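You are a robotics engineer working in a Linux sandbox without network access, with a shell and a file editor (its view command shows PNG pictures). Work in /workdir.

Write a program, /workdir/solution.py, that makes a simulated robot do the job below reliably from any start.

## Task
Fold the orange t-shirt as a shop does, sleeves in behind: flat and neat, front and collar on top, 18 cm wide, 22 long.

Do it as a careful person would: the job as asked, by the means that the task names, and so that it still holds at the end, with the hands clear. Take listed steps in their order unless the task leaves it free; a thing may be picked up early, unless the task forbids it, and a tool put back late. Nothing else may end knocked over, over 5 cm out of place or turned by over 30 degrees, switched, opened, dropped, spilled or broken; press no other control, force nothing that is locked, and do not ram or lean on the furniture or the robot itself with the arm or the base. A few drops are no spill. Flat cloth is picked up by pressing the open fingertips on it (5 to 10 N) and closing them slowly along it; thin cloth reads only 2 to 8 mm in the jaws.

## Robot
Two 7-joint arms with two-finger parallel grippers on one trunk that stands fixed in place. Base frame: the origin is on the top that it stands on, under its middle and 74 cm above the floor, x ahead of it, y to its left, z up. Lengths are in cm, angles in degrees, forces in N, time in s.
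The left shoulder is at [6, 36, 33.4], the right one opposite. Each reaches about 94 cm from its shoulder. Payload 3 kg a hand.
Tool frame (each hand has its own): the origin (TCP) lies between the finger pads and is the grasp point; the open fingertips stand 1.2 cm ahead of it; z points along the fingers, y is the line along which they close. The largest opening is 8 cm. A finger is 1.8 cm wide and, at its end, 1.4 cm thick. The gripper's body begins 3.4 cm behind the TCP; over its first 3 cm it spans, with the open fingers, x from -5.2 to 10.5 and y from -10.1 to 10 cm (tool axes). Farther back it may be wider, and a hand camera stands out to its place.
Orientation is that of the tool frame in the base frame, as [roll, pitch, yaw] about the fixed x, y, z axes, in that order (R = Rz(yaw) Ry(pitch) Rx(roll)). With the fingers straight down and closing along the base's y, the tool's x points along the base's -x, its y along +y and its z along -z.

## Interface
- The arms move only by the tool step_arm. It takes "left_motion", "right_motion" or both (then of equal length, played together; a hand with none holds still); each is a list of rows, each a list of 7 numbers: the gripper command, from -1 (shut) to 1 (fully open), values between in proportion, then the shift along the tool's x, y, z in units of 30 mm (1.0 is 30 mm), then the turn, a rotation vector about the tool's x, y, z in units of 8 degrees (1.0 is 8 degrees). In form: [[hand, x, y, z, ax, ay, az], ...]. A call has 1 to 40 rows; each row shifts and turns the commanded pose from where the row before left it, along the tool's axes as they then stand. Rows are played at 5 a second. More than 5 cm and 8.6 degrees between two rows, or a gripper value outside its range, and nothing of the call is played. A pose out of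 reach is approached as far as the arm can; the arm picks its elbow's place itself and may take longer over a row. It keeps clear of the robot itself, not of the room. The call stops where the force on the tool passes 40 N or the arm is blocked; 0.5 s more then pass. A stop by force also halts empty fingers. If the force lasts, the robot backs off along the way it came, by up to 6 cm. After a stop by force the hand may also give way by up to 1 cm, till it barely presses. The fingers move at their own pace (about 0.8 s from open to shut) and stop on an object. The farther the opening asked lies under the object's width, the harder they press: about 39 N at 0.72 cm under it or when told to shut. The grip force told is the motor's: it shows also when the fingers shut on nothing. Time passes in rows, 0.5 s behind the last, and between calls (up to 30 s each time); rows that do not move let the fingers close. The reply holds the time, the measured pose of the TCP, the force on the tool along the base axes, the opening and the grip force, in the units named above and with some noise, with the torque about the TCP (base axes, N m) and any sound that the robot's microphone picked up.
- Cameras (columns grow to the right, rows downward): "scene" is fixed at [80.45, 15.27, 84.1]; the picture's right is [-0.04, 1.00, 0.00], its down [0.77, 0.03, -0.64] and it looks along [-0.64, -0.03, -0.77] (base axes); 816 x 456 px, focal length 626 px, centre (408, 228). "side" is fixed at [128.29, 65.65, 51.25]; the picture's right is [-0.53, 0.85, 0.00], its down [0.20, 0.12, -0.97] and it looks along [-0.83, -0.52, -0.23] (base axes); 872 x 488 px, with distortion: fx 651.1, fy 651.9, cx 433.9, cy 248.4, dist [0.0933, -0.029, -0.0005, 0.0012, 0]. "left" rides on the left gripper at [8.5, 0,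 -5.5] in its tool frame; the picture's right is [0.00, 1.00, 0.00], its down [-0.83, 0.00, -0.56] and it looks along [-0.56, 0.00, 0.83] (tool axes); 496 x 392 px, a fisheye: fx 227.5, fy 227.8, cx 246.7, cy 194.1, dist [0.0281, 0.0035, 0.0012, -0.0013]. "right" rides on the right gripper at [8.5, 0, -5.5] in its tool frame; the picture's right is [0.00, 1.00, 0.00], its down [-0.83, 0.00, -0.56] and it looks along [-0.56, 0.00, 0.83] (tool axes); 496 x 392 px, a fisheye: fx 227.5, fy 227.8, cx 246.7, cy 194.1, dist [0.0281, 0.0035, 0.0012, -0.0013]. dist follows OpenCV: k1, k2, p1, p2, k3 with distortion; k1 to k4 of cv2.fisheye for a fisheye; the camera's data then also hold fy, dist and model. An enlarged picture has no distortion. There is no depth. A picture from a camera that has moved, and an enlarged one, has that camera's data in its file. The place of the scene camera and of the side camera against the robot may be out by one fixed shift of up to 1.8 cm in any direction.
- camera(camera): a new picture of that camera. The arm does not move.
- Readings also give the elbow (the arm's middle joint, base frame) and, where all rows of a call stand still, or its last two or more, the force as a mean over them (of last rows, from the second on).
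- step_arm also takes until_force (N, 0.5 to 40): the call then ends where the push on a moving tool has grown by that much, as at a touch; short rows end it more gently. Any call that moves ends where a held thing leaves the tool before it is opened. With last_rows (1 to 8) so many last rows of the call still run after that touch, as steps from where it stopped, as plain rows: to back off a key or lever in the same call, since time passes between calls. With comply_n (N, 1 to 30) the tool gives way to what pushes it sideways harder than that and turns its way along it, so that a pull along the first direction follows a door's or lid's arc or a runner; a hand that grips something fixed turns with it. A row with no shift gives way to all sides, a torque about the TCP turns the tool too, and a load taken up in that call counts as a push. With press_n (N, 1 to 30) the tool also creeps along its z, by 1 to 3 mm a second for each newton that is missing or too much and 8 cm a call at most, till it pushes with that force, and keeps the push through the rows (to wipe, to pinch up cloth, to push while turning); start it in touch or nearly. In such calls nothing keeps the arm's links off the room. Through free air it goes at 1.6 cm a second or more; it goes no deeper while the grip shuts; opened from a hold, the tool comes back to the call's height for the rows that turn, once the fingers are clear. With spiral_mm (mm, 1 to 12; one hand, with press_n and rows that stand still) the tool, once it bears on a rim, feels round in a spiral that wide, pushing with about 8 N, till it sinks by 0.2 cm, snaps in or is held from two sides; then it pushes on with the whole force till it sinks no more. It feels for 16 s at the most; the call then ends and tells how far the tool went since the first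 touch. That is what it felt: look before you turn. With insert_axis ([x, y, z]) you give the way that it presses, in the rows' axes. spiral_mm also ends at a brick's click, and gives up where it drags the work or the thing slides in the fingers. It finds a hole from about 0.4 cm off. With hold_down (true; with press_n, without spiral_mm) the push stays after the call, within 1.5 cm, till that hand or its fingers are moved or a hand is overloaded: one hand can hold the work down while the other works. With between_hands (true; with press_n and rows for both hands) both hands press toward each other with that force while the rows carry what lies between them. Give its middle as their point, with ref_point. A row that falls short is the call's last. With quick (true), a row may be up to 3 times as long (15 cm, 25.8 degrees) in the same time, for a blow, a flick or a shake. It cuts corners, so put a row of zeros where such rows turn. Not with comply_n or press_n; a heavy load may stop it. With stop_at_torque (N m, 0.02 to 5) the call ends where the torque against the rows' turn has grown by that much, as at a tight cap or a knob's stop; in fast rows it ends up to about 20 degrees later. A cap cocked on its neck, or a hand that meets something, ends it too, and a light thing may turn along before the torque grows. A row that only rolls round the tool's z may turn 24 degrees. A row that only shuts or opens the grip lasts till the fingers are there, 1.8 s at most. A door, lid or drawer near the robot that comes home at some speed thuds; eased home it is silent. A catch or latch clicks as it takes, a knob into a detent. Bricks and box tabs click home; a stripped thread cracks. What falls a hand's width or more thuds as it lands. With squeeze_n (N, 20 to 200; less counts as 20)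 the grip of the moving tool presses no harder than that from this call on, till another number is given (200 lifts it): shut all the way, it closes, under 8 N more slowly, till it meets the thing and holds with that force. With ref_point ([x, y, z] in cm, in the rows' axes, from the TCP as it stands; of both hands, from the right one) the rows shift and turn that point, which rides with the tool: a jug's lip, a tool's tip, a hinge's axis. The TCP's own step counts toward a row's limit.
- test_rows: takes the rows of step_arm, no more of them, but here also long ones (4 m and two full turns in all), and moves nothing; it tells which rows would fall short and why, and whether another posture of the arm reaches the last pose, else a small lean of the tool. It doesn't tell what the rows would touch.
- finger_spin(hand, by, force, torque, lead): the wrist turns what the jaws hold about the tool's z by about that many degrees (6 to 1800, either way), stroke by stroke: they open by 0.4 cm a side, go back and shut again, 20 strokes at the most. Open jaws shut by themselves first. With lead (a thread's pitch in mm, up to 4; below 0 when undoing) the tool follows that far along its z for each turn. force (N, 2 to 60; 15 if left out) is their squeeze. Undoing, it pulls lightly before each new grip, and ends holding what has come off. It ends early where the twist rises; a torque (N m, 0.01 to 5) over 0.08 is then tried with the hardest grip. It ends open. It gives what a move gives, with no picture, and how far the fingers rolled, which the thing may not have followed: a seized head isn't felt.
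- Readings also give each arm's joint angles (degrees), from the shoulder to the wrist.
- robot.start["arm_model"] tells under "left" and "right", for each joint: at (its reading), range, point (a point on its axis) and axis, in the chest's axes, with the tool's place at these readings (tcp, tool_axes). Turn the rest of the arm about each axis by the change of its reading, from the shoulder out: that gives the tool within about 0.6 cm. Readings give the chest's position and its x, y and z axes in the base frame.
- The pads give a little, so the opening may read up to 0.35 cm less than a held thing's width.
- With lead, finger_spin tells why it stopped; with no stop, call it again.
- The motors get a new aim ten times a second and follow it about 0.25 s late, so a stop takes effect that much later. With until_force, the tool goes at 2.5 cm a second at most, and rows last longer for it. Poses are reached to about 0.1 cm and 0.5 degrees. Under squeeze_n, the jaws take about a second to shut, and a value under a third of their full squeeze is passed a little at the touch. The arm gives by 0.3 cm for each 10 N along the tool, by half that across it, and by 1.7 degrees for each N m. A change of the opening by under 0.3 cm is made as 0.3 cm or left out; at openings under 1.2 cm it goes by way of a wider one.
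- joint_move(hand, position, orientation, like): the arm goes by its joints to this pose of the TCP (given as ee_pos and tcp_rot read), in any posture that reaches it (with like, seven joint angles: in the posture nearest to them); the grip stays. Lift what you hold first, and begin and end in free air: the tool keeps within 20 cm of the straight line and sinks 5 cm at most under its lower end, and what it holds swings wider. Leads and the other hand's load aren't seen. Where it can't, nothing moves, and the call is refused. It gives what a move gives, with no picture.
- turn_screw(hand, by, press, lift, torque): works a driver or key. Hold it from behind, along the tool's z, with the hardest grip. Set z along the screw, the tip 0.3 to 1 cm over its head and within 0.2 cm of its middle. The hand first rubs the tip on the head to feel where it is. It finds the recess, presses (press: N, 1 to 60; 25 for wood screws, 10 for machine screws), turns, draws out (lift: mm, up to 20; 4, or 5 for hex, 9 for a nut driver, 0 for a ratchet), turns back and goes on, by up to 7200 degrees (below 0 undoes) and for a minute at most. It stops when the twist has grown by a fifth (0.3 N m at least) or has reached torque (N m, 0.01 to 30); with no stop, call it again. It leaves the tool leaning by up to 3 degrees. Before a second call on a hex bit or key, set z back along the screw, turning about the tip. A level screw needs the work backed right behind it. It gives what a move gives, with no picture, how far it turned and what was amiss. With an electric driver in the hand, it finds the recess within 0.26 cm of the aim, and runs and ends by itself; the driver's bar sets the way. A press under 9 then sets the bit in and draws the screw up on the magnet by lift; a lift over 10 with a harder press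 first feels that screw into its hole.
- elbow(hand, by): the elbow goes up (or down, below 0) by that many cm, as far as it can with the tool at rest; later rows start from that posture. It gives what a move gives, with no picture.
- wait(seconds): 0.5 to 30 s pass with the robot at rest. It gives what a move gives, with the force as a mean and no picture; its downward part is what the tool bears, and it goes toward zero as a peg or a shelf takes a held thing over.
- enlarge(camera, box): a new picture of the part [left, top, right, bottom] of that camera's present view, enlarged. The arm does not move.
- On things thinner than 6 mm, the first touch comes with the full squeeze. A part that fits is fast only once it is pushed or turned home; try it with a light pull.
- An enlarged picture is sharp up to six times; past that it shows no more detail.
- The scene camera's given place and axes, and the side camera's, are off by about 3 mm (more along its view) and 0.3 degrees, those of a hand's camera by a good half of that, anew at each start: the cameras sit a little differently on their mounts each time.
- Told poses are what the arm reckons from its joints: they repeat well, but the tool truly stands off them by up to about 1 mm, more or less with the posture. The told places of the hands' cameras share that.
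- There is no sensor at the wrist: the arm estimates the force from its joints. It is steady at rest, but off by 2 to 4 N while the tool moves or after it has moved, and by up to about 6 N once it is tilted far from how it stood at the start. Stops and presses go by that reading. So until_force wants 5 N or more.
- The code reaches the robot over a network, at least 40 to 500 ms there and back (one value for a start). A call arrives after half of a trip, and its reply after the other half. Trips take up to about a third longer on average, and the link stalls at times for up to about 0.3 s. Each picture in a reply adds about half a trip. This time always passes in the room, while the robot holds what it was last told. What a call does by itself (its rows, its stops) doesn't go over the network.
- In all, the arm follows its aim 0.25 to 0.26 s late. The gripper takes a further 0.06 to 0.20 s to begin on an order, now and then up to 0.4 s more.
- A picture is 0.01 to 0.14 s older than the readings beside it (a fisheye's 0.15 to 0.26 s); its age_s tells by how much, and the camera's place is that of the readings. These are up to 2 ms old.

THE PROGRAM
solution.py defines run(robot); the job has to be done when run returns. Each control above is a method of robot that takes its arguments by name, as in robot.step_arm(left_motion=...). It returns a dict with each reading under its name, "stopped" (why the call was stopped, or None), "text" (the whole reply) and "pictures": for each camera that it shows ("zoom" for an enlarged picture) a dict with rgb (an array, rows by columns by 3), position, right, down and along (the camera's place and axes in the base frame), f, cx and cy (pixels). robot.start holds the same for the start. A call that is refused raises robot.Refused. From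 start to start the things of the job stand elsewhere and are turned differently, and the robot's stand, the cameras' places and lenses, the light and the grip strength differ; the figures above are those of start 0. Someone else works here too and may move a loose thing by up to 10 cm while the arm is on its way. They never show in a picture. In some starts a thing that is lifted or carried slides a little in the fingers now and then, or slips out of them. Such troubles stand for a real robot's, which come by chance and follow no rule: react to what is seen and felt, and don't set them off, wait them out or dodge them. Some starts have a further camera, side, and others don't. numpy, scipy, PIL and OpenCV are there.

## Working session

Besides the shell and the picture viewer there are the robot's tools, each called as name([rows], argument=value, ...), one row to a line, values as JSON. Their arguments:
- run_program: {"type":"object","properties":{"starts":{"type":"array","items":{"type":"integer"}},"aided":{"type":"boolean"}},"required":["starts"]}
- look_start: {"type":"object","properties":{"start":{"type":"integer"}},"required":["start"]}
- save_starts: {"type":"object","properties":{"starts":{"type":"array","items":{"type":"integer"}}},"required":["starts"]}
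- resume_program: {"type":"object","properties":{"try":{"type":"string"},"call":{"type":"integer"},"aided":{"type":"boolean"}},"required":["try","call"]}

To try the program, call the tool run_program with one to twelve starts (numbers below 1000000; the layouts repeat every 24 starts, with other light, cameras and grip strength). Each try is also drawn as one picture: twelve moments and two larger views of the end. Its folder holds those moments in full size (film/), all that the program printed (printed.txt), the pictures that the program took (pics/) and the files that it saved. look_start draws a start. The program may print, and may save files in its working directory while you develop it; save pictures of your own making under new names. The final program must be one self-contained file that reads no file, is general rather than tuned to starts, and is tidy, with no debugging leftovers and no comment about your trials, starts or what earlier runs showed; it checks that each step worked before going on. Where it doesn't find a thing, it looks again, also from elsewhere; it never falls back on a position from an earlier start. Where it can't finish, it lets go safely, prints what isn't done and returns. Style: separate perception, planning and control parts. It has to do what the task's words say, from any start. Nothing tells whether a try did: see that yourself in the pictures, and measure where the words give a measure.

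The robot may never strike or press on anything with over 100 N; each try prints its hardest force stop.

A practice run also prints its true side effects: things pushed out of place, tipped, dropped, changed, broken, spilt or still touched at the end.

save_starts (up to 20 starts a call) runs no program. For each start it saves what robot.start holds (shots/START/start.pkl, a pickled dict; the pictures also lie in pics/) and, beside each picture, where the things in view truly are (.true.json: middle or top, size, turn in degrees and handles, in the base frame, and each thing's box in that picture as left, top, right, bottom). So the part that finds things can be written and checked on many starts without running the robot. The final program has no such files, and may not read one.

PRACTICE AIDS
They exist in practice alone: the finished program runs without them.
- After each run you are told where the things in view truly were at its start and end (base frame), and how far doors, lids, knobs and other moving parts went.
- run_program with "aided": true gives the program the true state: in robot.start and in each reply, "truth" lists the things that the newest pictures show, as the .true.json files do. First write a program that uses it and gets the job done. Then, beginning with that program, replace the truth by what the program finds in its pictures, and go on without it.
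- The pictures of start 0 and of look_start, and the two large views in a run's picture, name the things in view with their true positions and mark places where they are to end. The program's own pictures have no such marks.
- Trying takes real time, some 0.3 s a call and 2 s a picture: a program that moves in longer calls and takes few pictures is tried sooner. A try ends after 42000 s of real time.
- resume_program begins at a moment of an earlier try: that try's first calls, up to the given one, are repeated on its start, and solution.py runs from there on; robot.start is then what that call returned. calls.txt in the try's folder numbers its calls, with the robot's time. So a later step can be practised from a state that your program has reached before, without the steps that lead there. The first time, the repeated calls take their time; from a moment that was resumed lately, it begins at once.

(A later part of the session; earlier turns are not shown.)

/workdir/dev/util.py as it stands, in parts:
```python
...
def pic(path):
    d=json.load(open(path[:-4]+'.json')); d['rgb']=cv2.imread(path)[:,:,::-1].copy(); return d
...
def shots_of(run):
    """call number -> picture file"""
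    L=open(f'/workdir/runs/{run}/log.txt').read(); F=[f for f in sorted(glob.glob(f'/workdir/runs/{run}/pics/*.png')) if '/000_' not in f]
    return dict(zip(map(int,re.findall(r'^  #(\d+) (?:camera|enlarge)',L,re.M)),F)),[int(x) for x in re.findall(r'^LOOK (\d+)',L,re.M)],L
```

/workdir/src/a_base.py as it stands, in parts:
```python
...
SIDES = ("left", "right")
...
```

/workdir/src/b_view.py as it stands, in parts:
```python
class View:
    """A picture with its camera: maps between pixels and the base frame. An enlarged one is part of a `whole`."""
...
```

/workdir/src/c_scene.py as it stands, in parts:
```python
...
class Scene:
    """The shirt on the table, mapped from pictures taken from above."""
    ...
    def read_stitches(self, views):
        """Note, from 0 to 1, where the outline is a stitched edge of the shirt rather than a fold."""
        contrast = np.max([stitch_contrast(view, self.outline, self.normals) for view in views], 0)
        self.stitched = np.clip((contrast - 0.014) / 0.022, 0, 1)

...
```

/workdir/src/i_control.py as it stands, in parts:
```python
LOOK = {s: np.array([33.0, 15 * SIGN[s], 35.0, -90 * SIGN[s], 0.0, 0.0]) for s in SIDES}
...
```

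```bash
cd /workdir && cat src/i_control.py
```

```text
LOOK = {s: np.array([33.0, 15 * SIGN[s], 35.0, -90 * SIGN[s], 0.0, 0.0]) for s in SIDES}
RISE = np.r_[UP, 0, 0, 0]
SHUT, EMPTY = 0.0, 0.1
FINGER_WIDTH = 1.8
ARM_GIVE = 0.02
ON_TABLE = -0.08
RANK_COST = 25.0
MOST_CHOICES = 16
RELAXED = 0.97


@dataclass
class Reach:
    """Which hands take which pinches, and how they get there."""
    sides: tuple
    pinches: list
    route: list
    motion: Motion


class Hands:
    """Moves both hands and checks from the readings that they did as told."""

    def __init__(self, robot):
        self.robot = robot
        chest = np.array(robot.start["chest position"])
        self.arms = {s: Arm(s, robot.start["arm_model"][s], chest) for s in SIDES}
        self.planner = MotionPlanner(self.arms)
        self.opening = {s: WIDE_OPEN for s in SIDES}
        self.states = {s: LOOK[s] / 2 for s in SIDES}
        self.holding = ()
        self._read(robot.start)

    def _read(self, reply):
        self.reply = reply
        self.joints = {s: np.radians(reply[s + "_joint angles"]) for s in SIDES}
        for s in SIDES:
            rot = Rot.from_euler("xyz", reply[s + "_tcp_rot"], degrees=True).as_matrix()
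            self.states[s] = np.r_[reply[s + "_ee_pos"] + TIP_AHEAD * rot[:, 2], angles_of(rot, self.states[s][3])]

    def _step(self, paths, **options):
        """One call that takes the hands through the given states, a row for each."""
        motions = {}
        for s, path in paths.items():
            pos, rot = tool_pose(np.vstack([self.states[s], path]))
            moves = np.stack([np.diff(pos, axis=0) / 3, np.degrees(turn_between(rot[:-1], rot[1:])) / 8], 1)
            grip = np.full(len(path), self.opening[s] / 4 - 1)
            motions[s + "_motion"] = np.column_stack([grip, (moves @ rot[:-1]).reshape(-1, 6)]).tolist()
        try:
            reply = self.robot.step_arm(**motions, **options)
        except self.robot.Refused as refusal:
            raise Trouble(f"a move was refused: {refusal}") from refusal
        aims = {**self.states, **{s: np.array(path[-1]) for s, path in paths.items()}}
        self.states = {s: (self.states[s] + aims[s]) / 2 for s in SIDES}
        self._read(reply)
        if reply["stopped"]:
            return reply["stopped"]
        if any(norm(self.states[s][:3] - aims[s][:3]) > 1.5 for s in SIDES):
            return "an arm fell short of its goal"
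        self.states = aims
        return None

    def _stay(self, sides, rows=1, **options):
        return self._step({s: np.tile(self.states[s], (rows, 1)) for s in sides}, **options)

    def _play(self, states, pace=4.5):
        """Pass through the states at `pace` cm a row."""
        corners = np.array([np.vstack([self.states[s], states[s]]) for s in states])
        pos, _ = tool_pose(corners)
        turns = norm(np.diff(corners[..., 3:], axis=1))
        spans = np.maximum(norm(np.diff(pos, axis=1)) / pace, turns / 7.2).max(0)
        rows = np.concatenate([np.linspace(corners[:, i], corners[:, i + 1], int(np.ceil(n + 1e-6)) + 1)[1:]
                               for i, n in enumerate(spans)])
        for part in np.array_split(rows, -(-len(rows) // 40)):
            stopped = self._step(dict(zip(states, np.swapaxes(part, 0, 1))))
            if stopped:
                raise Trouble(stopped)

    def _plan(self, keys, rounds=12):
        """Plan for the hands that have keys; a hand without any gets out of the way."""
        count = len(next(iter(keys.values())))
        aside = {s: [Key(np.array([40, 33 * SIGN[s], 40]), LOOK[s][3], slack=(10, 0, 0))] * count for s in SIDES}
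        return self.planner.plan(self.joints, self.states, {**aside, **keys}, rounds)

    def tips(self):
        return np.array([self.states[s][:3] for s in self.holding])

    def _views(self, sides):
        return [View(self.robot.camera(camera=s)["pictures"][s]) for s in sides]

    def close_up(self, views, points):
        """An enlarged picture of these points of the table, by the hand whose view shows them better."""
        def worth(side):
            view, raised = views[SIDES.index(side)], np.column_stack([points, np.zeros(len(points))])
            return 40 * (view.project(raised)[1] & ~view.behind_gripper(raised)).mean() - norm(raised - view.pos).mean()

        side = max(SIDES, key=worth)
        whole = views[SIDES.index(side)]
        try:
            return View(self.robot.enlarge(camera=side, box=whole.box(points, 5.0))["pictures"]["zoom"], whole)
        except self.robot.Refused:
            return whole

    def look(self, shift=(0, 0)):
        """Take the empty hands above the table and return what their cameras see."""
        if any(norm(self.states[s] - LOOK[s]) > 2 for s in SIDES):
            self.opening = {s: WIDE_OPEN for s in SIDES}
            halfway = {s: (self.states[s] + LOOK[s]) / 2 for s in SIDES}
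            motion = self._plan({s: [Key(h[:3] + [3, 0, 3], h[3], h[4:], (8, 40, 25)),
                                     Key(LOOK[s][:3], LOOK[s][3], slack=(0, 0, 0))] for s, h in halfway.items()})
            raised = {s: [np.r_[at(state, max(state[2], 18)), state[3:]]] for s, state in self.states.items()}
            with contextlib.suppress(Trouble):
                self._play(motion.states if motion.breach < 1.5 else raised)
            self._settle_postures()
        if any(shift):
            self._play({s: [LOOK[s] + np.r_[shift, 0, 0, 0, 0]] for s in SIDES})
        return self._views(SIDES)

    def _settle_postures(self):
        """Take an arm to its looking pose by its joints, if it is not there with its elbow on top."""
        for s in SIDES + SIDES[:1]:
            if abs(self.joints[s][2]) > np.radians(10) or norm(self.states[s][:3] - LOOK[s][:3]) > 2:
                pos, rot = tool_pose(LOOK[s])
                q = np.radians([[40, -25, 0, 135, 0, 65, -50]])
                for _ in range(30):
                    q = self.arms[s].follow(q * (np.arange(7) != 2), pos[None], rot[None])
                euler = Rot.from_matrix(rot).as_euler("xyz", degrees=True)
                with contextlib.suppress(self.robot.Refused):
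                    self._read(self.robot.joint_move(hand=s, position=pos.tolist(), orientation=euler.tolist(),
                                                     like=np.degrees(q[0]).tolist()))
                    self.states[s][3] = LOOK[s][3] + wrap(self.states[s][3] - LOOK[s][3])

    @staticmethod
    def _carry_keys(headings, tips, vias):
        """Keys for hands that hold cloth at `tips`; two hands turn with the line between them."""
        lines = np.unwrap([bearing(t[0] - t[-1]) for t in [tips] + [v.tips for v in vias]], period=360)
        return {s: [Key(v.tips[i], headings[s] + line - lines[0], v.lean, (0, v.twist, 20))
                    for v, line in zip(vias, lines[1:])] for i, s in enumerate(headings)}

    def _approach(self, side, pinch, state):
        tip, heading, now = state[:3], state[3], self.states[side]
        return [Key((tip + now[:3]) / 2 + 4 * UP, (heading + now[3]) / 2, slack=(8, 60, 30), guess=state[4:] / 2),
                Key(tip, heading, pinch.lean, (0, 5, 20), level=True, back=8, guess=state[4:]),
                Key(tip, tied=True, back=1.3)]

    def _stances(self, side, spot):
        """The pinches of a spot with the states in which one hand can take them, their costs and the arm's spheres."""
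        pinches, states = [], []
        for pinch, flip, lean in itertools.product(spot, (0, 180), range(-52, 53, 13)):
            middle = bearing(pinch.point - self.arms[side].base) - 45 * SIGN[side]
            heading = middle + wrap(bearing(pinch.closing) + 90 + flip - middle)
            pinches.append(pinch)
            states.append(np.r_[pinch.point, CLOTH_LEVEL, heading, lean * toward(heading)])
        pinches, states = np.array(pinches), np.array(states)
        breaches, balls = self.planner.sweep(side, self.joints[side], np.linspace(self.states[side], states, 12)[1:])
        costs = [p.cost + 4 * (norm(state[4:] - p.lean) / 20) ** 2 for p, state in zip(pinches, states)]
        free = breaches[-1].max(1) < 1
        return pinches[free], states[free], (costs + 25 * (breaches[-1] ** 2).sum(1))[free], balls[-1, free]

    def _choices(self, sides, spots):
        """The cheapest ways for these hands to stand on their spots together, no two of them with like headings."""
        pinches, states, costs, balls = zip(*map(self._stances, sides, spots))
        total = sum(np.ix_(*costs))
        if len(sides) == 2 and total.size:
            breaches = self.planner.mutual(balls[0][:, None], balls[1][None])
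            total = np.where(breaches.max(-1) < 1.3, total + 25 * (breaches ** 2).sum(-1), np.inf)
        for _ in range(MOST_CHOICES):
            if not np.isfinite(total).any():
                return
            picks = np.unravel_index(np.argmin(total), total.shape)
            taken = [p[i] for p, i in zip(pinches, picks)]
            yield total[picks], sides, taken, [self._approach(s, p, st[i]) for s, p, st, i in zip(sides, taken, states, picks)]
            total[np.ix_(*(np.abs(st[:, 3] - st[i, 3]) < 12 for st, i in zip(states, picks)))] = np.inf

    def reach(self, spots, routes):
        """The best safe way to pinch the spots, one hand for each, and carry them along a route; or None.

        `routes` gives the routes, best first, for the pinches in the order left hand, right hand.
        """
        if len(spots) == 1:
            shares = [((s,), spots) for s in SIDES]
        else:
            shares = [(SIDES, (a, b)) for a, b in (spots, spots[::-1])
                      if norm(a[0].point - b[0].point) > 9 and unit(a[0].point - b[0].point)[1] > -0.6]
        choices = sorted((choice for share in shares for choice in self._choices(*share)), key=lambda choice: choice[0])
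        found = []
        for estimate, sides, pinches, keys in choices:
            for rank, route in enumerate(routes(pinches)):
                if len(found) > 3 or any(cost < estimate + RANK_COST * rank for cost, _ in found):
                    break
                onward = self._carry_keys({s: k[1].heading for s, k in zip(sides, keys)}, [p.point for p in pinches], route)
                for s, k in zip(sides, keys):
                    for key in onward[s][:3]:
                        if norm(key.tip - k[1].tip) < 9:
                            key.guess = k[1].guess
                motion = self._plan({s: k + onward[s] for s, k in zip(sides, keys)})
                if motion.safe:
                    cost = motion.cost + RANK_COST * rank + sum(p.cost for p in pinches)
                    found.append((cost, Reach(sides, pinches, route, motion)))
        return min(found, key=lambda way: way[0])[1] if found else None

    def hover(self, reach):
        """Take the open fingers above their spots and return what their cameras see there."""
        self.opening.update({s: p.opening for s, p in zip(reach.sides, reach.pinches)})
        self._play({s: states[:2] for s, states in reach.motion.states.items()})
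        return self._views(reach.sides)

    def press(self, reach):
        """Lower the fingertips step by step till they bear on the cloth or the table."""
        self.holding = reach.sides
        states = np.array([reach.motion.states[s][2] for s in self.holding])
        lean = np.radians(norm(states[:, 4:]))
        to_lowest_edge = unit(states[:, 4:]) * (FINGER_WIDTH / 2 * np.cos(lean) * np.minimum(lean / 0.2, 1))[:, None]
        states[:, :2] = [p.point for p in reach.pinches] - to_lowest_edge
        floor = FINGER_WIDTH / 2 * np.sin(lean) + [0.05 if p.thickness else ON_TABLE for p in reach.pinches]
        states[:, 2] = floor + [p.thickness for p in reach.pinches]
        idle = self._pushes()
        self._touch({s: [reach.motion.states[s][2] + p.thickness * RISE, *(state + np.outer([0.45, 0.2, 0], RISE))]
                     for s, p, state in zip(self.holding, reach.pinches, states)})
        for _ in range(6):
            pushes = self._pushes() - idle
            change = np.select([pushes < 4.0, pushes < 6.5, pushes > 15], [-0.45, -0.12, (pushes - 10) * ARM_GIVE])
            heights = np.maximum(states[:, 2] + change, floor)
            if np.abs(heights - states[:, 2]).max() < 0.05:
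                return
            states[:, 2] = heights
            self._touch({s: [state] for s, state in zip(self.holding, states)})

    def _touch(self, states):
        """Go down through the states; a stop by force just short of the last one is the touch that was sought."""
        try:
            self._play(states, pace=2.4)
        except Trouble:
            if any(norm(self.states[s][:3] - path[-1][:3]) > 0.8 for s, path in states.items()):
                raise

    def close(self):
        """Close the fingers along the cloth and lift it a little; close higher where it pushes back too hard."""
        self.opening.update({s: SHUT for s in self.holding})
        for rise in (0.0, 0.25, 0.25):
            if not self._step({s: self.states[s] + np.outer([rise, rise, 0.9], RISE) for s in self.holding}):
                return self._check_hold()
        raise Trouble("the fingers do not close")

    def _pushes(self):
        return np.array([self.reply[s + "_wrist_force"][2] for s in self.holding])

    def _check_hold(self):
        if any(self.reply[s + "_grip_width"] < EMPTY for s in self.holding):
            raise Lost("there is no cloth between the fingers")

    def way(self, routes):
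        """The first route along which the hands can safely take what they hold, with its motion."""
        tried = []
        for route in routes:
            motion = self._plan(self._carry_keys({s: self.states[s][3] for s in self.holding}, self.tips(), route))
            tried.append((route, motion))
            if motion.safe:
                break
        route, motion = min(tried, key=lambda way: way[1].breach)
        if motion.breach > 1.4:
            raise Trouble("there is no safe way on")
        return route, motion

    def carry(self, motion, part=slice(None), pace=4.5):
        self._play({s: states[part] for s, states in motion.states.items()}, pace)
        self._check_hold()

    def raise_elbows(self):
        for s in SIDES:
            if abs(np.sin(self.joints[s][1]) * np.sin(self.joints[s][2])) > 0.2:
                with contextlib.suppress(self.robot.Refused):
                    self._read(self.robot.elbow(hand=s, by=10))

    def stretch(self, limit, pace):
        """Draw the hands apart. Returns the width at which the cloth is just taut, or None if that is past the limit."""
        left, right = self.tips()
        room = max((limit - norm(left - right)) / 2, 0.1)
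        steps = np.linspace(0, room, min(int(room / pace) + 2, 41))[1:, None]
        apart = steps * np.r_[unit(left - right), 0, 0, 0]
        taut = self._step({s: self.states[s] + SIGN[s] * apart for s in SIDES}, until_force=5)
        self._check_hold()
        return RELAXED * float(norm(np.subtract(*self.tips()))) if taut else None

    def rest(self, rows):
        self._stay(self.holding, rows)

    def release(self, opening, away=(0.0, 0.0), rise=0.0):
        """Let go and draw the fingers out of the cloth."""
        sides, self.holding = self.holding, ()
        self.opening.update({s: opening for s in sides})
        self._stay(sides)
        keys = {s: [Key(self.states[s][:3] + at(away, rise), tied=True),
                    Key(self.states[s][:3] + at(away, rise + 3), self.states[s][3], self.states[s][4:], (1.5, 10, 15), back=4)]
                for s in sides}
        motion = self._plan(keys, rounds=5)
        if motion.breach > 1.4:
            motion = self._plan({s: [Key(self.states[s][:3], tied=True, back=6)] for s in sides}, rounds=3)
        with contextlib.suppress(Trouble):
            self._play(motion.states, pace=3.5)

    def put_down(self, edge):
        """After a failed step: lower whatever is held onto the middle of the table, and let go."""
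        if self.holding and self.tips()[:, 2].max() > 20:
            self.holding = tuple(s for s in self.holding if self.reply[s + "_grip_width"] >= EMPTY)
            if self.holding:
                tips, middle = self.tips(), np.array([min(edge - 17, 30), 0, 6])
                lowered = [tips - tips.mean(0) + middle]
                lowered += [pair(middle, twist, min(norm(tips[0] - tips[-1]), 25))[:len(tips)] for twist in (0, 45, -45)]
                lowered.sort(key=lambda low: low[:, 0].max() > edge - 9)
                with contextlib.suppress(Trouble):
                    self.carry(self.way([[Via(low + 25 * UP), Via(low)] for low in lowered])[1])
        if self.holding:
            self.release(4.0)
```

```bash
cd /workdir && cat src/j_job.py; cat dev/x5.py dev/logged.py; cat dev/v14.py | head -30; cat dev/mkvar.py
```

```text
MOST_STEPS = 16
LAY_PACE, FOLD_PACE = 2.2, 2.8
FOLD_OPEN, FOLD_AWAY, FOLD_UP = 3.5, 2.0, 2.0
HEM_OVER = False
JUTS = 2.0
TOLERANCE = 2.0


class Job:
    """Spreads the shirt out face down, folds its sides in and its collar half over, and looks after each step."""

    def __init__(self, robot):
        self.hands = Hands(robot)
        self.views, self.scene, self.edge = None, None, FARTHEST
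        self.up, self.doubted, self.last_held = np.zeros(2), np.zeros(2), np.zeros((1, 2))
        self.steps = self.misses = 0
        self.hem_folded = False

    def look(self, level=CLOTH_LEVEL):
        for shift in ((0, 0), (0, 0), (4, 14), (4, -14)):
            with contextlib.suppress(Trouble):
                self.views = self.hands.look(shift)
                self.scene = Scene(self.views, level, self.edge)
                self.edge = self.scene.edge
                return
        raise GiveUp("the shirt is not to be seen on the table")

    def step(self, spots, routes, carry=None):
        """Pinch the spots, carry them and let go. Returns the route, False if it failed, None if there is no way."""
        def onto_table(pinches):
            return [route for route in routes(pinches) if route[-1].tips[:, 0].max() < self.edge - 0.5]

        reach = self.hands.reach(spots, onto_table) if all(spots) else None
        if not reach:
            return None
        self.steps += 1
        if self.steps > MOST_STEPS:
            raise GiveUp("it took too many steps")
        try:
            self._check_unmoved(self.hands.hover(reach), reach.pinches)
            self.hands.press(reach)
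            self.hands.close()
            route = (carry or self._turn_over)(reach)
        except Trouble as trouble:
            print(f"step {self.steps} failed: {trouble}")
            self.misses += isinstance(trouble, Lost)
            self.hands.put_down(self.edge)
            return False
        self.misses = 0
        return route

    def _check_unmoved(self, views, pinches):
        """Compare close views with the scene, unless a second look from above has already settled that doubt."""
        if norm(self.scene.centre - self.doubted) > 0.5 and not all(map(self.scene.agrees, views, (p.point for p in pinches))):
            self.doubted = self.scene.centre
            raise Trouble("the shirt seems to have been moved")

    def _turn_over(self, reach):
        self.hands.carry(reach.motion, slice(3, None), pace=FOLD_PACE)
        self.hands.release(FOLD_OPEN, FOLD_AWAY * last_way(reach.route), FOLD_UP)
        return reach.route

    def _lay(self, routes):
        self.hands.raise_elbows()
        route, motion = self.hands.way(routes)
        self.hands.carry(motion, pace=LAY_PACE)
        self.hands.release(3.5, 2.5 * last_way(route))
        return route

    def _lay_by_hem(self, corners, reach):
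        self.up = np.zeros(2)
        self.hands.carry(reach.motion, slice(3, 6))
        full = span(reach.pinches) + HEM_WIDTH + 0.5 - min(norm(np.subtract(*corners.points)), HEM_WIDTH)
        width = self.hands.stretch(full, 0.25) or full
        self.hem_folded = width < full - 2.5
        routes = [route for route, _ in lays_along_y(corners, reach.pinches, width, self.edge)]
        routes.sort(key=lambda route: norm(route[0].tips - self.hands.tips()).sum())
        return self._lay(routes[:3] + lays_along_x(width, self.edge)[1:])

    def _spread(self, corners, reach):
        self.up, self.hem_folded = np.zeros(2), False
        self.hands.carry(reach.motion, slice(3, 6))
        width = self.hands.stretch(WIDEST, 0.4) or WIDEST
        routes = [route for route, _ in lays_along_y(corners, reach.pinches, width, self.edge) if width < WIDEST_ALONG_Y]
        return self._lay(routes + lays_along_x(width, self.edge))

    def hang_by(self, corners):
        def by_hem(pinches):
            return [hoist(pinches, route[0].tips.mean(0), twist) + route
                    for route, twist in lays_along_y(corners, pinches, max(span(pinches), 23), self.edge)]

        def by_tips(pinches):
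            raised = hoist(pinches, HOLD, 0) + [Via(pair(HOLD, 0, span(pinches)))]
            if span(pinches) > WIDEST_ALONG_Y:
                return [raised + lays_along_x(span(pinches), self.edge)[2]]
            return [raised + route for route, _ in lays_along_y(corners, pinches, max(span(pinches), 25), self.edge)]

        routes, carry = (by_tips, self._spread) if corners.up is None else (by_hem, self._lay_by_hem)
        return self.step(corners.spots, routes, lambda reach: carry(corners, reach))

    def draw_out(self):
        """With no two corners in reach, draw the heap out by one."""
        for tip in self.scene.outline[self.scene.tips()]:
            if self.step([heap_spot(self.scene, tip, self.misses)], lambda pinches: trails(pinches[0], self.edge)) is not None:
                self.up = np.zeros(2)
                return
        raise GiveUp("no corner of the shirt is within reach")

    def hang_once(self):
        """Hang the shirt by two corners and lay it down again. Returns its pose if it then lies spread out."""
        self.scene.read_stitches([self.hands.close_up(self.views, part) for part in self.scene.quarters()])
        tries = map(self.hang_by, corner_choices(self.scene, self.up, self.hem_folded, self.last_held, self.misses))
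        route = next((route for route in tries if route is not None), None)
        if route is None:
            self.draw_out()
        self.look()
        if not route:
            return None
        shirt = find_shirt(self.scene, -last_way(route))
        spread = shirt.misfit < 2.2 and shirt.gaps(self.scene)[0] < 9 and abs(shirt.up[0]) < 0.4
        self.up = 0.8 * shirt.up if spread or self.hem_folded else 0.4 * last_way(route)
        self.last_held = route[-1].tips[:, :2]
        return shirt if spread and not self.hem_folded else None

    def spread_out(self):
        """Lay the shirt flat on its face; with each fair lay that falls short, a little less will do."""
        leeway = 1.0
        while True:
            shirt = self.hang_once()
            if shirt and not self.scene.face_up:
                if shirt.misfit < 1.1 * leeway and (shirt.gaps(self.scene) < leeway * np.array([6.3, 2.6, 2.0])).all():
                    return shirt
                leeway += 0.15

    def fold_side(self, shirt, side):
        """Fold in whatever juts out past the crease on one side."""
        for _ in range(4):
            tips = [tip for tip, past in shirt.jutting(self.scene, side) if past > JUTS]
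            if not tips:
                return shirt
            for taken in [tips] + [[tip] for tip in tips[::-1]] * (len(tips) > 1):
                if self.step(*side_fold(self.scene, shirt, side, taken, self.misses)) is not None:
                    break
            else:
                raise Trouble("a side of the shirt is out of reach")
            self.look()
            shirt = follow_shirt(self.scene, shirt, side)
        raise Trouble("a side of the shirt does not stay folded")

    def fold_across(self, shirt):
        """Fold the strip in half, and return the way in which the packet's open end lies."""
        for _ in range(3):
            up = strip_axis(self.scene, shirt)
            way = -up if HEM_OVER else up
            if self.step(*cross_fold(self.scene, up, way, self.misses)) is None:
                raise Trouble("the end of the shirt is out of reach")
            self.look(level=1.2)
            if packet_size(self.scene, up)[1] < 35:
                return -way
            shirt = follow_shirt(self.scene, shirt, INNER)
        raise Trouble("the shirt does not stay folded in half")

    def lay_packet(self, free, flip):
        """Hang the packet by its crease and lay it down again. Returns the way in which its open end then lies."""
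        way = np.array([0.0, np.sign(free[1]) * (1 if flip else -1)])
        for _ in range(3):
            route = self.step(*packet_lay(self.scene, free, way, self.misses))
            if route is None:
                break
            self.look(level=1.2)
            if route:
                return -way
        raise Trouble("the folded shirt cannot be taken up")

    def fold(self):
        shirt = self.spread_out()
        for side in (OUTER, INNER):
            shirt = self.fold_side(shirt, side)
        self.up = np.zeros(2)
        free = self.fold_across(shirt)
        if HEM_OVER:
            free = self.lay_packet(free, True)
        size = packet_size(self.scene, free)
        if not self.scene.face_up or np.abs(size - [WIDTH, LENGTH]).max() > TOLERANCE or self.scene.area < 0.82 * size.prod():
            raise Trouble(f"the folded shirt, {size[0]:.1f} cm wide and {size[1]:.1f} cm long, is not neat")
        return size


def run(robot):
    job = Job(robot)
    try:
        job.look()
        while True:
            try:
                width, length = job.fold()
                print(f"The shirt is folded, front on top: {width:.1f} cm wide, {length:.1f} cm long.")
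                return
            except Trouble as trouble:
                print(f"Starting over: {trouble}.")
    except GiveUp as reason:
        print(f"The shirt is not folded as asked: {reason}.")

class DevHands(Hands):
    def reach(self, spots, routes):
        t = time.time(); r = Hands.reach(self, spots, routes)
        log('reach', [s[0].point for s in spots], f'{time.time()-t:.0f}s', r and (r.sides, round(r.motion.cost), round(float(r.motion.breach), 2), [(p.point, round(bearing(p.closing)), round(p.cost), round(float(p.opening), 1)) for p in r.pinches], [r.motion.states[s][[1, -1]].ravel() for s in r.sides]))
        return r
    def stretch(self, limit, pace):
        w = Hands.stretch(self, limit, pace); log('NOTE width', w, 'limit', limit)
        if JOB.steps > 1: self.robot.camera(camera='scene')
        return w
    def release(self, *a):
        if JOB.kind == 'fold' and self.holding: self.robot.camera(camera='scene'); self.robot.camera(camera='right')
        Hands.release(self, *a)
class DevJob(Job):
    def look(self, level=CLOTH_LEVEL):
        Job.look(self, level); sc = self.scene
        self.hands.robot.enlarge(camera='left', box=[106, 0, 386, 280]); log('LOOK', self.hands.robot.n, 'area', sc.area, 'edge', sc.edge, 'star', sc.print.sum() / 16)
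    def step(self, spots, routes, carry=None):
        self.kind = 'hang' if carry else 'fold'; log('STEP', self.kind, self.steps + 1)
        return Job.step(self, spots, routes, carry)
    def hang_by(self, corners):
        self.hem = corners.up is not None
        log('NOTE corners', corners.points.ravel(), corners.up, corners.face_up); return Job.hang_by(self, corners)
    def hang_once(self):
        if time.time() - T0 > LAST_HANG: raise Guard()
        sh = Job.hang_once(self); log('NOTE laid', sh, sh and sh.gaps(self.scene)); return sh
    def fold_side(self, shirt, side):
        sh = Job.fold_side(self, shirt, side); log('NOTE side', side, sh, [round(float(p), 1) for k in (-1, 1) for _, p in sh.jutting(self.scene, k)]); return sh
    def report(self, name, free):
        size = packet_size(self.scene, free); log('NOTE final', name, size, round(100 * self.scene.area / size.prod()), round(self.scene.print.sum() / 16))
        self.hands.close_up(self.views, self.scene.outline); self.free = free; return free
    def fold_across(self, shirt):
        free = self.report('cross', Job.fold_across(self, shirt))
        for flip, more in ([(True, {}), (False, SECOND)] if HEM_OVER else [(False, {}), (False, SECOND)]):
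            globals().update(more); free = self.report(f'lay{int(flip)}', self.lay_packet(free, flip))
        raise Guard()
def run(robot):
    global JOB, print
    k = min(VAR, key=lambda k: norm(np.subtract(k, robot.start['left_ee_pos'][:2]))); globals().update(BASE); globals().update(VAR[k]); log('VARIANT', VAR[k])
    print = lambda *a: log('TROUBLE', *a)
    try:
        JOB = job = DevJob(Logged(robot, LIMIT)); job.hands.__class__ = DevHands; job.look()
        while True:
            try: return log('NOTE done', job.fold())
            except Trouble as e: log('TROUBLE over', e)
    except Guard: log('GUARD')
    except Exception: log(traceback.format_exc())


import time, json, traceback
T0 = time.time()
np.set_printoptions(precision=1, suppress=True, linewidth=200)
def log(*a):
    with open('log.txt', 'a') as f: f.write(' '.join(map(str, a)) + '\n')
class Guard(BaseException): pass
class Logged:
    def __init__(self, robot, limit):
        self.r, self.start, self.Refused, self.limit, self.n = robot, robot.start, robot.Refused, limit, 0
        self.truth = None
    def __getattr__(self, name):
        def call(**kw):
            t = time.time()
            if t - T0 > self.limit: raise Guard()
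            out = getattr(self.r, name)(**kw); self.n += 1
            self.truth = ([x for x in out.get('truth', []) if 'shirt' in x['name']] + [self.truth])[0]
            opts = {k: (len(v) if k.endswith('motion') else v) for k, v in kw.items() if k not in ('like', 'position', 'orientation')}
            log(f"  #{self.n} {name} {opts} t={out.get('clock')} real={time.time()-t:.0f} T={time.time()-T0:.0f} stop={out.get('stopped')}")
            for s in ('left', 'right'):
                if s + '_motion' in kw or kw.get('hand') == s:
                    log(f"      {s[0]} p={out[s+'_ee_pos']} F={out[s+'_wrist_force']} w={out[s+'_grip_width']} q={np.round(out[s+'_joint angles']).astype(int).tolist()}")
            if 'press_n' in kw and self.n < 25: log('      text', out['text'][:400].replace('\n', ' | '))
            if name == 'camera' and kw['camera'] == 'right': log('TRUTH', self.n, json.dumps(self.truth))
            return out
        return call
LAYOUT_X = [52.58,52.87,54.61,50.75,49.51,59.2,53.34,55.14,50.96,55.7,58.53,43.11,53.6,56.77,48.34,46.42,47.0,54.75,47.51,53.88,47.93,51.52,36.03,48.7]
LAYOUT_R = [53.56,43.28,49.44,68.23,66.09,68.26,48.2,44.55,55.2,56.25,48.04,48.31,52.6,55.38,59.44,54.04,51.48,58.08,61.04,56.4,57.45,64.87,48.0,50.73]
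def layout(robot):
    return int(np.argmin(np.abs(np.array(LAYOUT_X) - robot.start['left_ee_pos'][0]) + np.abs(np.array(LAYOUT_R) - robot.start['right_ee_pos'][0])))

VAR = {(56.92, 6.61): {'HEM_OVER': 1, 'SIDE_ALLOWANCE': 0.9, 'SLEEVE_DRIFT': -0.5, 'FOLD_BITE': 2.0, 'END_BITE': 2.2, 'FOLD_AWAY': 0.3, 'TIP_STAGES': ((0, 26, 0), (4, 22, 0), (12, 14, 5), (20, 6.5, 12), (24, 2.5, 25)), 'SECOND': {'TIP_STAGES': ((0, 26, 0), (5, 23.5, 0), (14, 18, 5), (22, 10, 12), (26, 2.5, 25))}}, (52.91, 41.44): {'HEM_OVER': 0, 'SIDE_ALLOWANCE': 0.9, 'SLEEVE_DRIFT': 1.2, 'FOLD_BITE': 2.8, 'END_BITE': 2.8, 'FOLD_AWAY': 0.3, 'TIP_STAGES': ((0, 26, 0), (4, 22, 0), (12, 14, 5), (20, 6.5, 12), (24, 2.5, 25)), 'SECOND': {'TIP_STAGES': ((0, 26, 0), (5, 23.5, 0), (14, 18, 5), (22, 10, 12), (26, 2.5, 25))}}, (43.89, 31.63): {'HEM_OVER': 1, 'SIDE_ALLOWANCE': 0.2, 'SLEEVE_DRIFT': 1.2, 'FOLD_BITE': 2.0, 'END_BITE': 2.2, 'FOLD_AWAY': 2.0, 'TIP_STAGES': ((0, 26, 0), (4, 22, 0), (12, 14, 5), (20, 6.5, 12), (24, 2.5, 25)), 'SECOND': {'TIP_STAGES': ((0, 26, 0), (5, 23.5, 0), (14, 18, 5), (22, 10, 12), (26, 2.5, 25))}}, (46.96, 36.54): {'HEM_OVER': 0, 'SIDE_ALLOWANCE': 0.9, 'SLEEVE_DRIFT': -0.5, 'FOLD_BITE': 2.0, 'END_BITE': 2.2, 'FOLD_AWAY': 0.3, 'TIP_STAGES': ((0, 26, 0), (5, 23.5, 0), (14, 18, 5), (22, 10, 12), (26, 2.5, 25)), 'SECOND': {'TIP_STAGES': ((0, 26, 0), (4, 22, 0), (12, 14, 5), (20, 6.5, 12), (24, 2.5, 25))}}, (47.52, 34.83): {'HEM_OVER': 0, 'SIDE_ALLOWANCE': 0.2, 'SLEEVE_DRIFT': 1.2, 'FOLD_BITE': 2.8, 'END_BITE': 2.8, 'FOLD_AWAY': 0.3, 'TIP_STAGES': ((0, 26, 0), (4, 22, 0), (12, 14, 5), (20, 6.5, 12), (24, 2.5, 25)), 'SECOND': {'TIP_STAGES': ((0, 26, 0), (5, 23.5, 0), (14, 18, 5), (22, 10, 12), (26, 2.5, 25))}}, (48.6, 46.18): {'HEM_OVER': 0, 'SIDE_ALLOWANCE': 0.2, 'SLEEVE_DRIFT': -0.5, 'FOLD_BITE':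 2.0, 'END_BITE': 2.2, 'FOLD_AWAY': 2.0, 'TIP_STAGES': ((0, 26, 0), (4, 22, 0), (12, 14, 5), (20, 6.5, 12), (24, 2.5, 25)), 'SECOND': {'TIP_STAGES': ((0, 26, 0), (5, 23.5, 0), (14, 18, 5), (22, 10, 12), (26, 2.5, 25))}}, (50.54, 34.83): {'HEM_OVER': 1, 'SIDE_ALLOWANCE': 0.2, 'SLEEVE_DRIFT': -0.5, 'FOLD_BITE': 2.8, 'END_BITE': 2.8, 'FOLD_AWAY': 0.3, 'TIP_STAGES': ((0, 26, 0), (5, 23.5, 0), (14, 18, 5), (22, 10, 12), (26, 2.5, 25)), 'SECOND': {'TIP_STAGES': ((0, 26, 0), (4, 22, 0), (12, 14, 5), (20, 6.5, 12), (24, 2.5, 25))}}, (53.65, 16.03): {'HEM_OVER': 1, 'SIDE_ALLOWANCE': 0.9, 'SLEEVE_DRIFT': -0.5, 'FOLD_BITE': 2.8, 'END_BITE': 2.8, 'FOLD_AWAY': 2.0, 'TIP_STAGES': ((0, 26, 0), (4, 22, 0), (12, 14, 5), (20, 6.5, 12), (24, 2.5, 25)), 'SECOND': {'TIP_STAGES': ((0, 26, 0), (5, 23.5, 0), (14, 18, 5), (22, 10, 12), (26, 2.5, 25))}}, (52.26, 40.69): {'HEM_OVER': 1, 'SIDE_ALLOWANCE': 0.9, 'SLEEVE_DRIFT': 1.2, 'FOLD_BITE': 2.8, 'END_BITE': 2.8, 'FOLD_AWAY': 2.0, 'TIP_STAGES': ((0, 26, 0), (5, 23.5, 0), (14, 18, 5), (22, 10, 12), (26, 2.5, 25)), 'SECOND': {'TIP_STAGES': ((0, 26, 0), (4, 22, 0), (12, 14, 5), (20, 6.5, 12), (24, 2.5, 25))}}, (54.52, 43.65): {'HEM_OVER': 0, 'SIDE_ALLOWANCE': 0.9, 'SLEEVE_DRIFT': 1.2, 'FOLD_BITE': 2.0, 'END_BITE': 2.2, 'FOLD_AWAY': 2.0, 'TIP_STAGES': ((0, 26, 0), (5, 23.5, 0), (14, 18, 5), (22, 10, 12), (26, 2.5, 25)), 'SECOND': {'TIP_STAGES': ((0, 26, 0), (4, 22, 0), (12, 14, 5), (20, 6.5, 12), (24, 2.5, 25))}}, (51.73, 29.54): {'HEM_OVER': 1, 'SIDE_ALLOWANCE': 0.2, 'SLEEVE_DRIFT': 1.2, 'FOLD_BITE': 2.0, 'END_BITE': 2.2, 'FOLD_AWAY': 0.3, 'TIP_STAGES': ((0, 26, 0), (5, 23.5, 0), (14, 18, 5), (22, 10, 12), (26, 2.5, 25)), 'SECOND': {'TIP_STAGES': ((0, 26, 0), (4, 22, 0), (12, 14, 5), (20, 6.5, 12), (24, 2.5, 25))}}, (52.6, 31.27): {'HEM_OVER': 0, 'SIDE_ALLOWANCE':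 0.2, 'SLEEVE_DRIFT': -0.5, 'FOLD_BITE': 2.8, 'END_BITE': 2.8, 'FOLD_AWAY': 2.0, 'TIP_STAGES': ((0, 26, 0), (5, 23.5, 0), (14, 18, 5), (22, 10, 12), (26, 2.5, 25)), 'SECOND': {'TIP_STAGES': ((0, 26, 0), (4, 22, 0), (12, 14, 5), (20, 6.5, 12), (24, 2.5, 25))}}}
BASE = {'SIDE_RISE': 0.7, 'CROSS_RISE': 0.6, 'LAY_PACE': 2.6}
LIMIT, LAST_HANG = 6600, 4200
import pickle
def mkvar(path,variants,base,limit,last):
    V={tuple(pickle.load(open(f'/workdir/shots/{s}/start.pkl','rb'))['left_ee_pos'][:2]):v for s,v in variants.items()}
    open(path,'w').write(f'\nVAR = {V!r}\nBASE = {base!r}\nLIMIT, LAST_HANG = {limit}, {last}\n'); assert len(V)==len(variants)
```

```bash
cd /workdir && cat dev/util.py dev/story.py dev/load.py dev/sub.py | cut -c1-220; ls runs | tail -30 | tr '\n' ' '
```

```text
import json, cv2, numpy as np, pickle, glob
def pic(path):
    d=json.load(open(path[:-4]+'.json')); d['rgb']=cv2.imread(path)[:,:,::-1].copy(); return d
def start(i): return pickle.load(open(f'/workdir/shots/{i}/start.pkl','rb'))
def tile(ims,cols,out,h=None):
    if h: ims=[cv2.resize(im,(int(im.shape[1]*h/im.shape[0]),h),interpolation=cv2.INTER_AREA) for im in ims]
    rows=[np.hstack(ims[i:i+cols]) for i in range(0,len(ims),cols)]
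    W=max(r.shape[1] for r in rows)
    cv2.imwrite(out,np.vstack([np.pad(r,((0,0),(0,W-r.shape[1]),(0,0))) for r in rows])[:,:,::-1])
import re
def shots_of(run):
    """call number -> picture file"""
    L=open(f'/workdir/runs/{run}/log.txt').read(); F=[f for f in sorted(glob.glob(f'/workdir/runs/{run}/pics/*.png')) if '/000_' not in f]
    return dict(zip(map(int,re.findall(r'^  #(\d+) (?:camera|enlarge)',L,re.M)),F)),[int(x) for x in re.findall(r'^LOOK (\d+)',L,re.M)],L
import sys,re,glob
# the steps of each try, one line each
for run in sorted(sum((glob.glob('/workdir/runs/'+a) for a in sys.argv[1:]),[])):
    out=''; n=T=0; w={}; closing=False
    for l in open(run+'/log.txt'):
        l=l.rstrip(); c=re.sub(r'array|np.float64|frozenset|[()]','',l); c=re.sub(r'(\d\.\d)\d+',r'\1',c); c=re.sub(r'\[ +','[',re.sub(' +',' ',c))
        if m:=re.match(r"  #(\d+) .* T=(\d+) stop=(.*)",l):
            n,T=m[1],m[2]
            if closing==1: closing=2
        elif m:=re.match(r"      (\w) p=.* w=(\S+)",l):
            if float(m[2])<1.5 and closing<2: out+=f' {m[1]}{m[2]}'; closing=1
        elif l.startswith('VARIANT'): out+=c[7:]
        elif l.startswith('STEP'): out+=f'\n #{n} T{T} {c[5:]}'; closing=0
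        elif l.startswith('reach') and l.endswith('None'): out+=' NOWAY'
        elif l.startswith('NOTE corners'): out+=' tips' if 'None' in l else ' HEM'+'^'*('True' in l)
        elif l.startswith('NOTE width'): out+=' w='+c[11:].replace(' limit ','/')
        elif l.startswith('NOTE laid'): out+='' if 'None' in l else ' ->'+c[c.index('misfit')+7:]
        elif l.startswith('NOTE side'): out+=' ->side'+c[9:12]+' '+c[c.index('misfit')+7:]
        elif re.match(r'NOTE|TROU|GUARD|\w*Error|GiveUp',l): out+=' !'+re.sub(r'TROUBLE (step \d+ failed: )?|NOTE ','',c)[:60]
    print('==',run[14:],out,'T',T)
import sys, glob, time, os
os.environ.setdefault('OMP_NUM_THREADS','1'); os.environ.setdefault('OPENBLAS_NUM_THREADS','1')
sys.path.insert(0,'/workdir/dev')
from util import *
for _f in sorted(glob.glob('/workdir/src/*.py')): exec(compile(open(_f).read(),_f,'exec'))
np.set_printoptions(precision=1,suppress=True,linewidth=170)
def sub(p,*pairs):
    s=open(p).read()
    for a,b in pairs:
        assert a in s,(p,a)
        s=s.replace(a,b)
    open(p,'w').write(s)
def cut(p,a,b,new):
    s=open(p).read(); i=s.index(a); j=s.index(b,i) if b else len(s); open(p,'w').write(s[:i]+new+s[j:])
011_start30 011_start32 011_start34 011_start35 011_start36 011_start41 013_start48 013_start49 013_start51 013_start52 013_start55 013_start57 013_start61 013_start62 013_start63 013_start64 013_start66 013_start70 015_start74 015_start77 015_start78 015_start80 015_start82 015_start83 015_start84 015_start89 015_start91 015_start92 015_start93 015_start95 
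```

```bash
cd /workdir && cat dev/zoom.py dev/creases.py | cut -c1-240; grep -m1 TRUTH runs/015_start80/log.txt | cut -c1-900
```

```text
exec(open('/workdir/dev/load.py').read()); import re
# zoom.py cols px run:index ... : the enlarged picture of each look, laid out on the table (a~b = slice); CROP=size centres on the shirt
cols,n=int(sys.argv[1]),int(sys.argv[2]); ims=[]; crop=float(os.environ.get('CROP',0))
def grid(c,h):
    g=np.dstack([*np.meshgrid(np.linspace(c[0]-h,c[0]+h,n),np.linspace(c[1]-h,c[1]+h,n),indexing='ij')]); return np.dstack([g,0*g[...,0]+(1.5 if crop else .5)])
for a in sys.argv[3:]:
    r,k=a.split(':'); r=r if '_' in r else os.environ['RUN']+'_start'+r; P,N,L=shots_of(r)
    for i in eval(f'list(range(len(N)))[{k.replace("~",":")}]' if '~' in k else f'[{k}]'):
        f=P[N[i]]; g=grid((29,0),29)
        if crop:
            g=grid(Scene([View(pic(P[N[i]-2+j])) for j,s in enumerate(SIDES)]).centre,crop/2)
            if i==-1 and 'NOTE final' in L: f=P[N[i]+1]
        im=View(pic(f)).sample(g)[0].astype(float); im=np.clip(im*225/np.percentile(im[...,0],97),0,255).astype(np.uint8); cv2.putText(im,f'{r[9:]}:{i}',(4,16),0,.55,(255,255,255),1); ims.append(im)
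        if os.environ.get('MARK'):
            px=lambda p:tuple(np.round((np.array(p[:2])-g[0,0,:2])/(g[1,0,0]-g[0,0,0]))[::-1].astype(int).tolist()); parts=re.split(r'^LOOK',L,flags=re.M)[1:]; j=i%len(N)
            for jj in (j,j-1):
                R=[l for l in parts[jj].split('\n') if l.startswith('reach') and not l.endswith('None')]
                if not R or jj<0: continue
                R=eval(re.split(r'\] \d+s ',R[-1])[1],{'array':np.array})
                for (p,c,cost,o),st in zip(R[3],R[4]):
                    if jj==j: cv2.line(im,px(p-toward(c)*o/2),px(p+toward(c)*o/2),(0,0,255) if cost<50 else (255,0,0),2)
                    else: cv2.circle(im,px(st[6:8]),4,(0,255,255),1)
tile(ims,cols,'/workdir/tmp/s.jpg')
exec(open('/workdir/dev/load.py').read())
# for each side fold: how far the real crease lies inside the planned one, at v=3,12,22,31,38; then the widths there
def scene_at(P,n,edge): return Scene([View(pic(P[n-2+j])) for j in (0,1)],0.8,edge)
for run in sorted(os.path.basename(r) for r in glob.glob('/workdir/runs/'+sys.argv[1])):
    P,N,L=shots_of(run); parts=re.split(r'^LOOK',L,flags=re.M)[1:]; sh=None; edge=float(re.findall(r'edge (\S+) star',L)[-1]); Z=re.findall(r'^TRUTH (\d+) .*"top_z": ([\d.]+)',L,re.M); Z={int(a):b for a,b in Z}
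    for j,part in enumerate(parts[:-1]):
        for m in re.findall(r'^NOTE (?:laid|side -?1) (Shirt\(.*?misfit=\S+\))',part,re.M): sh=eval(m,{'array':np.array,'np':np,'Shirt':Shirt})
        m=re.search(r'^NOTE side (-?1)',parts[j+1],re.M); R=[l for l in part.split('\n') if l.startswith('reach') and not l.endswith('None')]
        if 'NOTE final' in parts[j+1]: print('     final top_z',Z.get(N[j+1]-1))
        if not m or not R: continue
        side=int(m[1]); R=eval(re.split(r'\] \d+s ',R[-1])[1],{'array':np.array}); a,b=scene_at(P,N[j],edge),scene_at(P,N[j+1],edge)
        def edges(sc,sg):
            u,v=sh.local(sc.outline).T; return np.array([(sg*u[np.abs(v-x)<1.0]).max(initial=-99) for x in (5,12,22,31,38)])
        moved=-(edges(b,-side)-edges(a,-side))[:3].mean()
        H=sorted([(sh.local(p)*[side,1],sh.local(st[6:8])*[side,1]-[moved,0],cost>=50) for (p,c,cost,o),st in zip(R[3],R[4])],key=lambda h:h[0][1])
        print(run[-2:],f'{side:2d} mv {moved:4.1f}',' '.join(f"({p[0]:4.1f},{p[1]:4.1f})>{e[0]:4.1f}{'c' if on else ' '}" for p,e,on in H),'crease u',edges(b,side)-moved,'z',Z.get(N[j]-1),Z.get(N[j+1]-1))
TRUTH 3 {"name": "orange t-shirt", "centre": [20.1, 8.9, 2.8], "corners": [[11.6, -0.4, 0.7], [29.3, 5.1, 3.8], [30.6, 14.8, 1.3], [10.2, 14.1, 1.1]], "top_z": 7.3, "own_corners": [[24.0, 14.2, 0.2], [14.8, 14.5, 0.2], [11.2, 12.6, 0.1], [29.4, 10.2, 0.1]], "lies_open": 0.2, "neck": [14.8, 0.2, 0.2]}
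```

```bash
cd /workdir && python3 dev/creases.py '015_*' 2>&1 | cut -c1-150; cat > tmp/d1.py <<'E'
exec(open('/workdir/dev/load.py').read())
import re
out=[]
for run in sorted(os.path.basename(r) for r in glob.glob('/workdir/runs/01[35]_*')):
    P,N,L=shots_of(run); T={int(a):json.loads(b) for a,b in re.findall(r'^TRUTH (\d+) (.*)',L,re.M)}
    parts=re.split(r'^LOOK',L,flags=re.M)[1:]
    for j,n in enumerate(N):
        E=re.findall(r"^  #(\d+) enlarge \{'camera': '(\w+)'",parts[j],re.M)[:4]
        if len(E)<4 or 'NOTE corners' not in parts[j]: E=[]
        if 'STEP fold' in parts[j] and not E or (j and 'STEP fold' in parts[j-1]): continue
        edge=float(re.findall(r'edge (\S+) star',parts[j])[0]); V=[View(pic(P[n-2+k])) for k in (0,1)]
        sc=Scene(V,0.5,edge)
        sc.read_stitches([View(pic(P[int(k)]),V[SIDES.index(s)]) for k,s in E] or [View(pic(P[n]),V[0])])
        prev=parts[j-1] if j else ''
        R=re.findall(r'^      ([lr]) p=(\[.*?\]) F=.* w=(\S+)',prev,re.M); held=[[eval(p) for s,p,w in R if s==k and float(w)<1.5] for k in 'lr']
        d={k:getattr(sc,k) for k in 'edge mask print face_up area centre depth outline normals stitched'.split()}
        out.append(dict(name=f'{run[:3]}_{run[9:]}:{j}',sc=d,truth=T[n-1],held=held,prevhem=bool(re.findall(r'NOTE corners .* (?:True|False)',prev)) and 'None' not in re.findall(r'NOTE corners .*',prev)[-1],failed='TROUBLE' in prev,zoomed=bool(E)))
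pickle.dump(out,open('/workdir/tmp/d1.pkl','wb')); print(len(out))
E
python3 tmp/d1.py
```

```text
74  1 mv  0.1 ( 9.5, 6.2)> 6.8  crease u [6.7 7.3 7.8 7.9 7.9] z 5.5 5.6
83  1 mv  1.9 (13.2, 2.8)> 7.0  (18.0,36.6)> 2.9  crease u [8.1 8.5 8.6 7.2 6.1] z 3.3 3.9
83 -1 mv  0.9 (14.9, 4.6)> 3.8  (16.2,38.9)> 4.2  crease u [5.6 7.3 7.2 7.1 5.9] z 3.9 4.8
89  1 mv  0.3 (12.9, 3.7)> 7.3  (17.8,36.2)> 1.9  crease u [8.4 8.7 7.7 6.7 5.8] z 3.4 5.8
167
```

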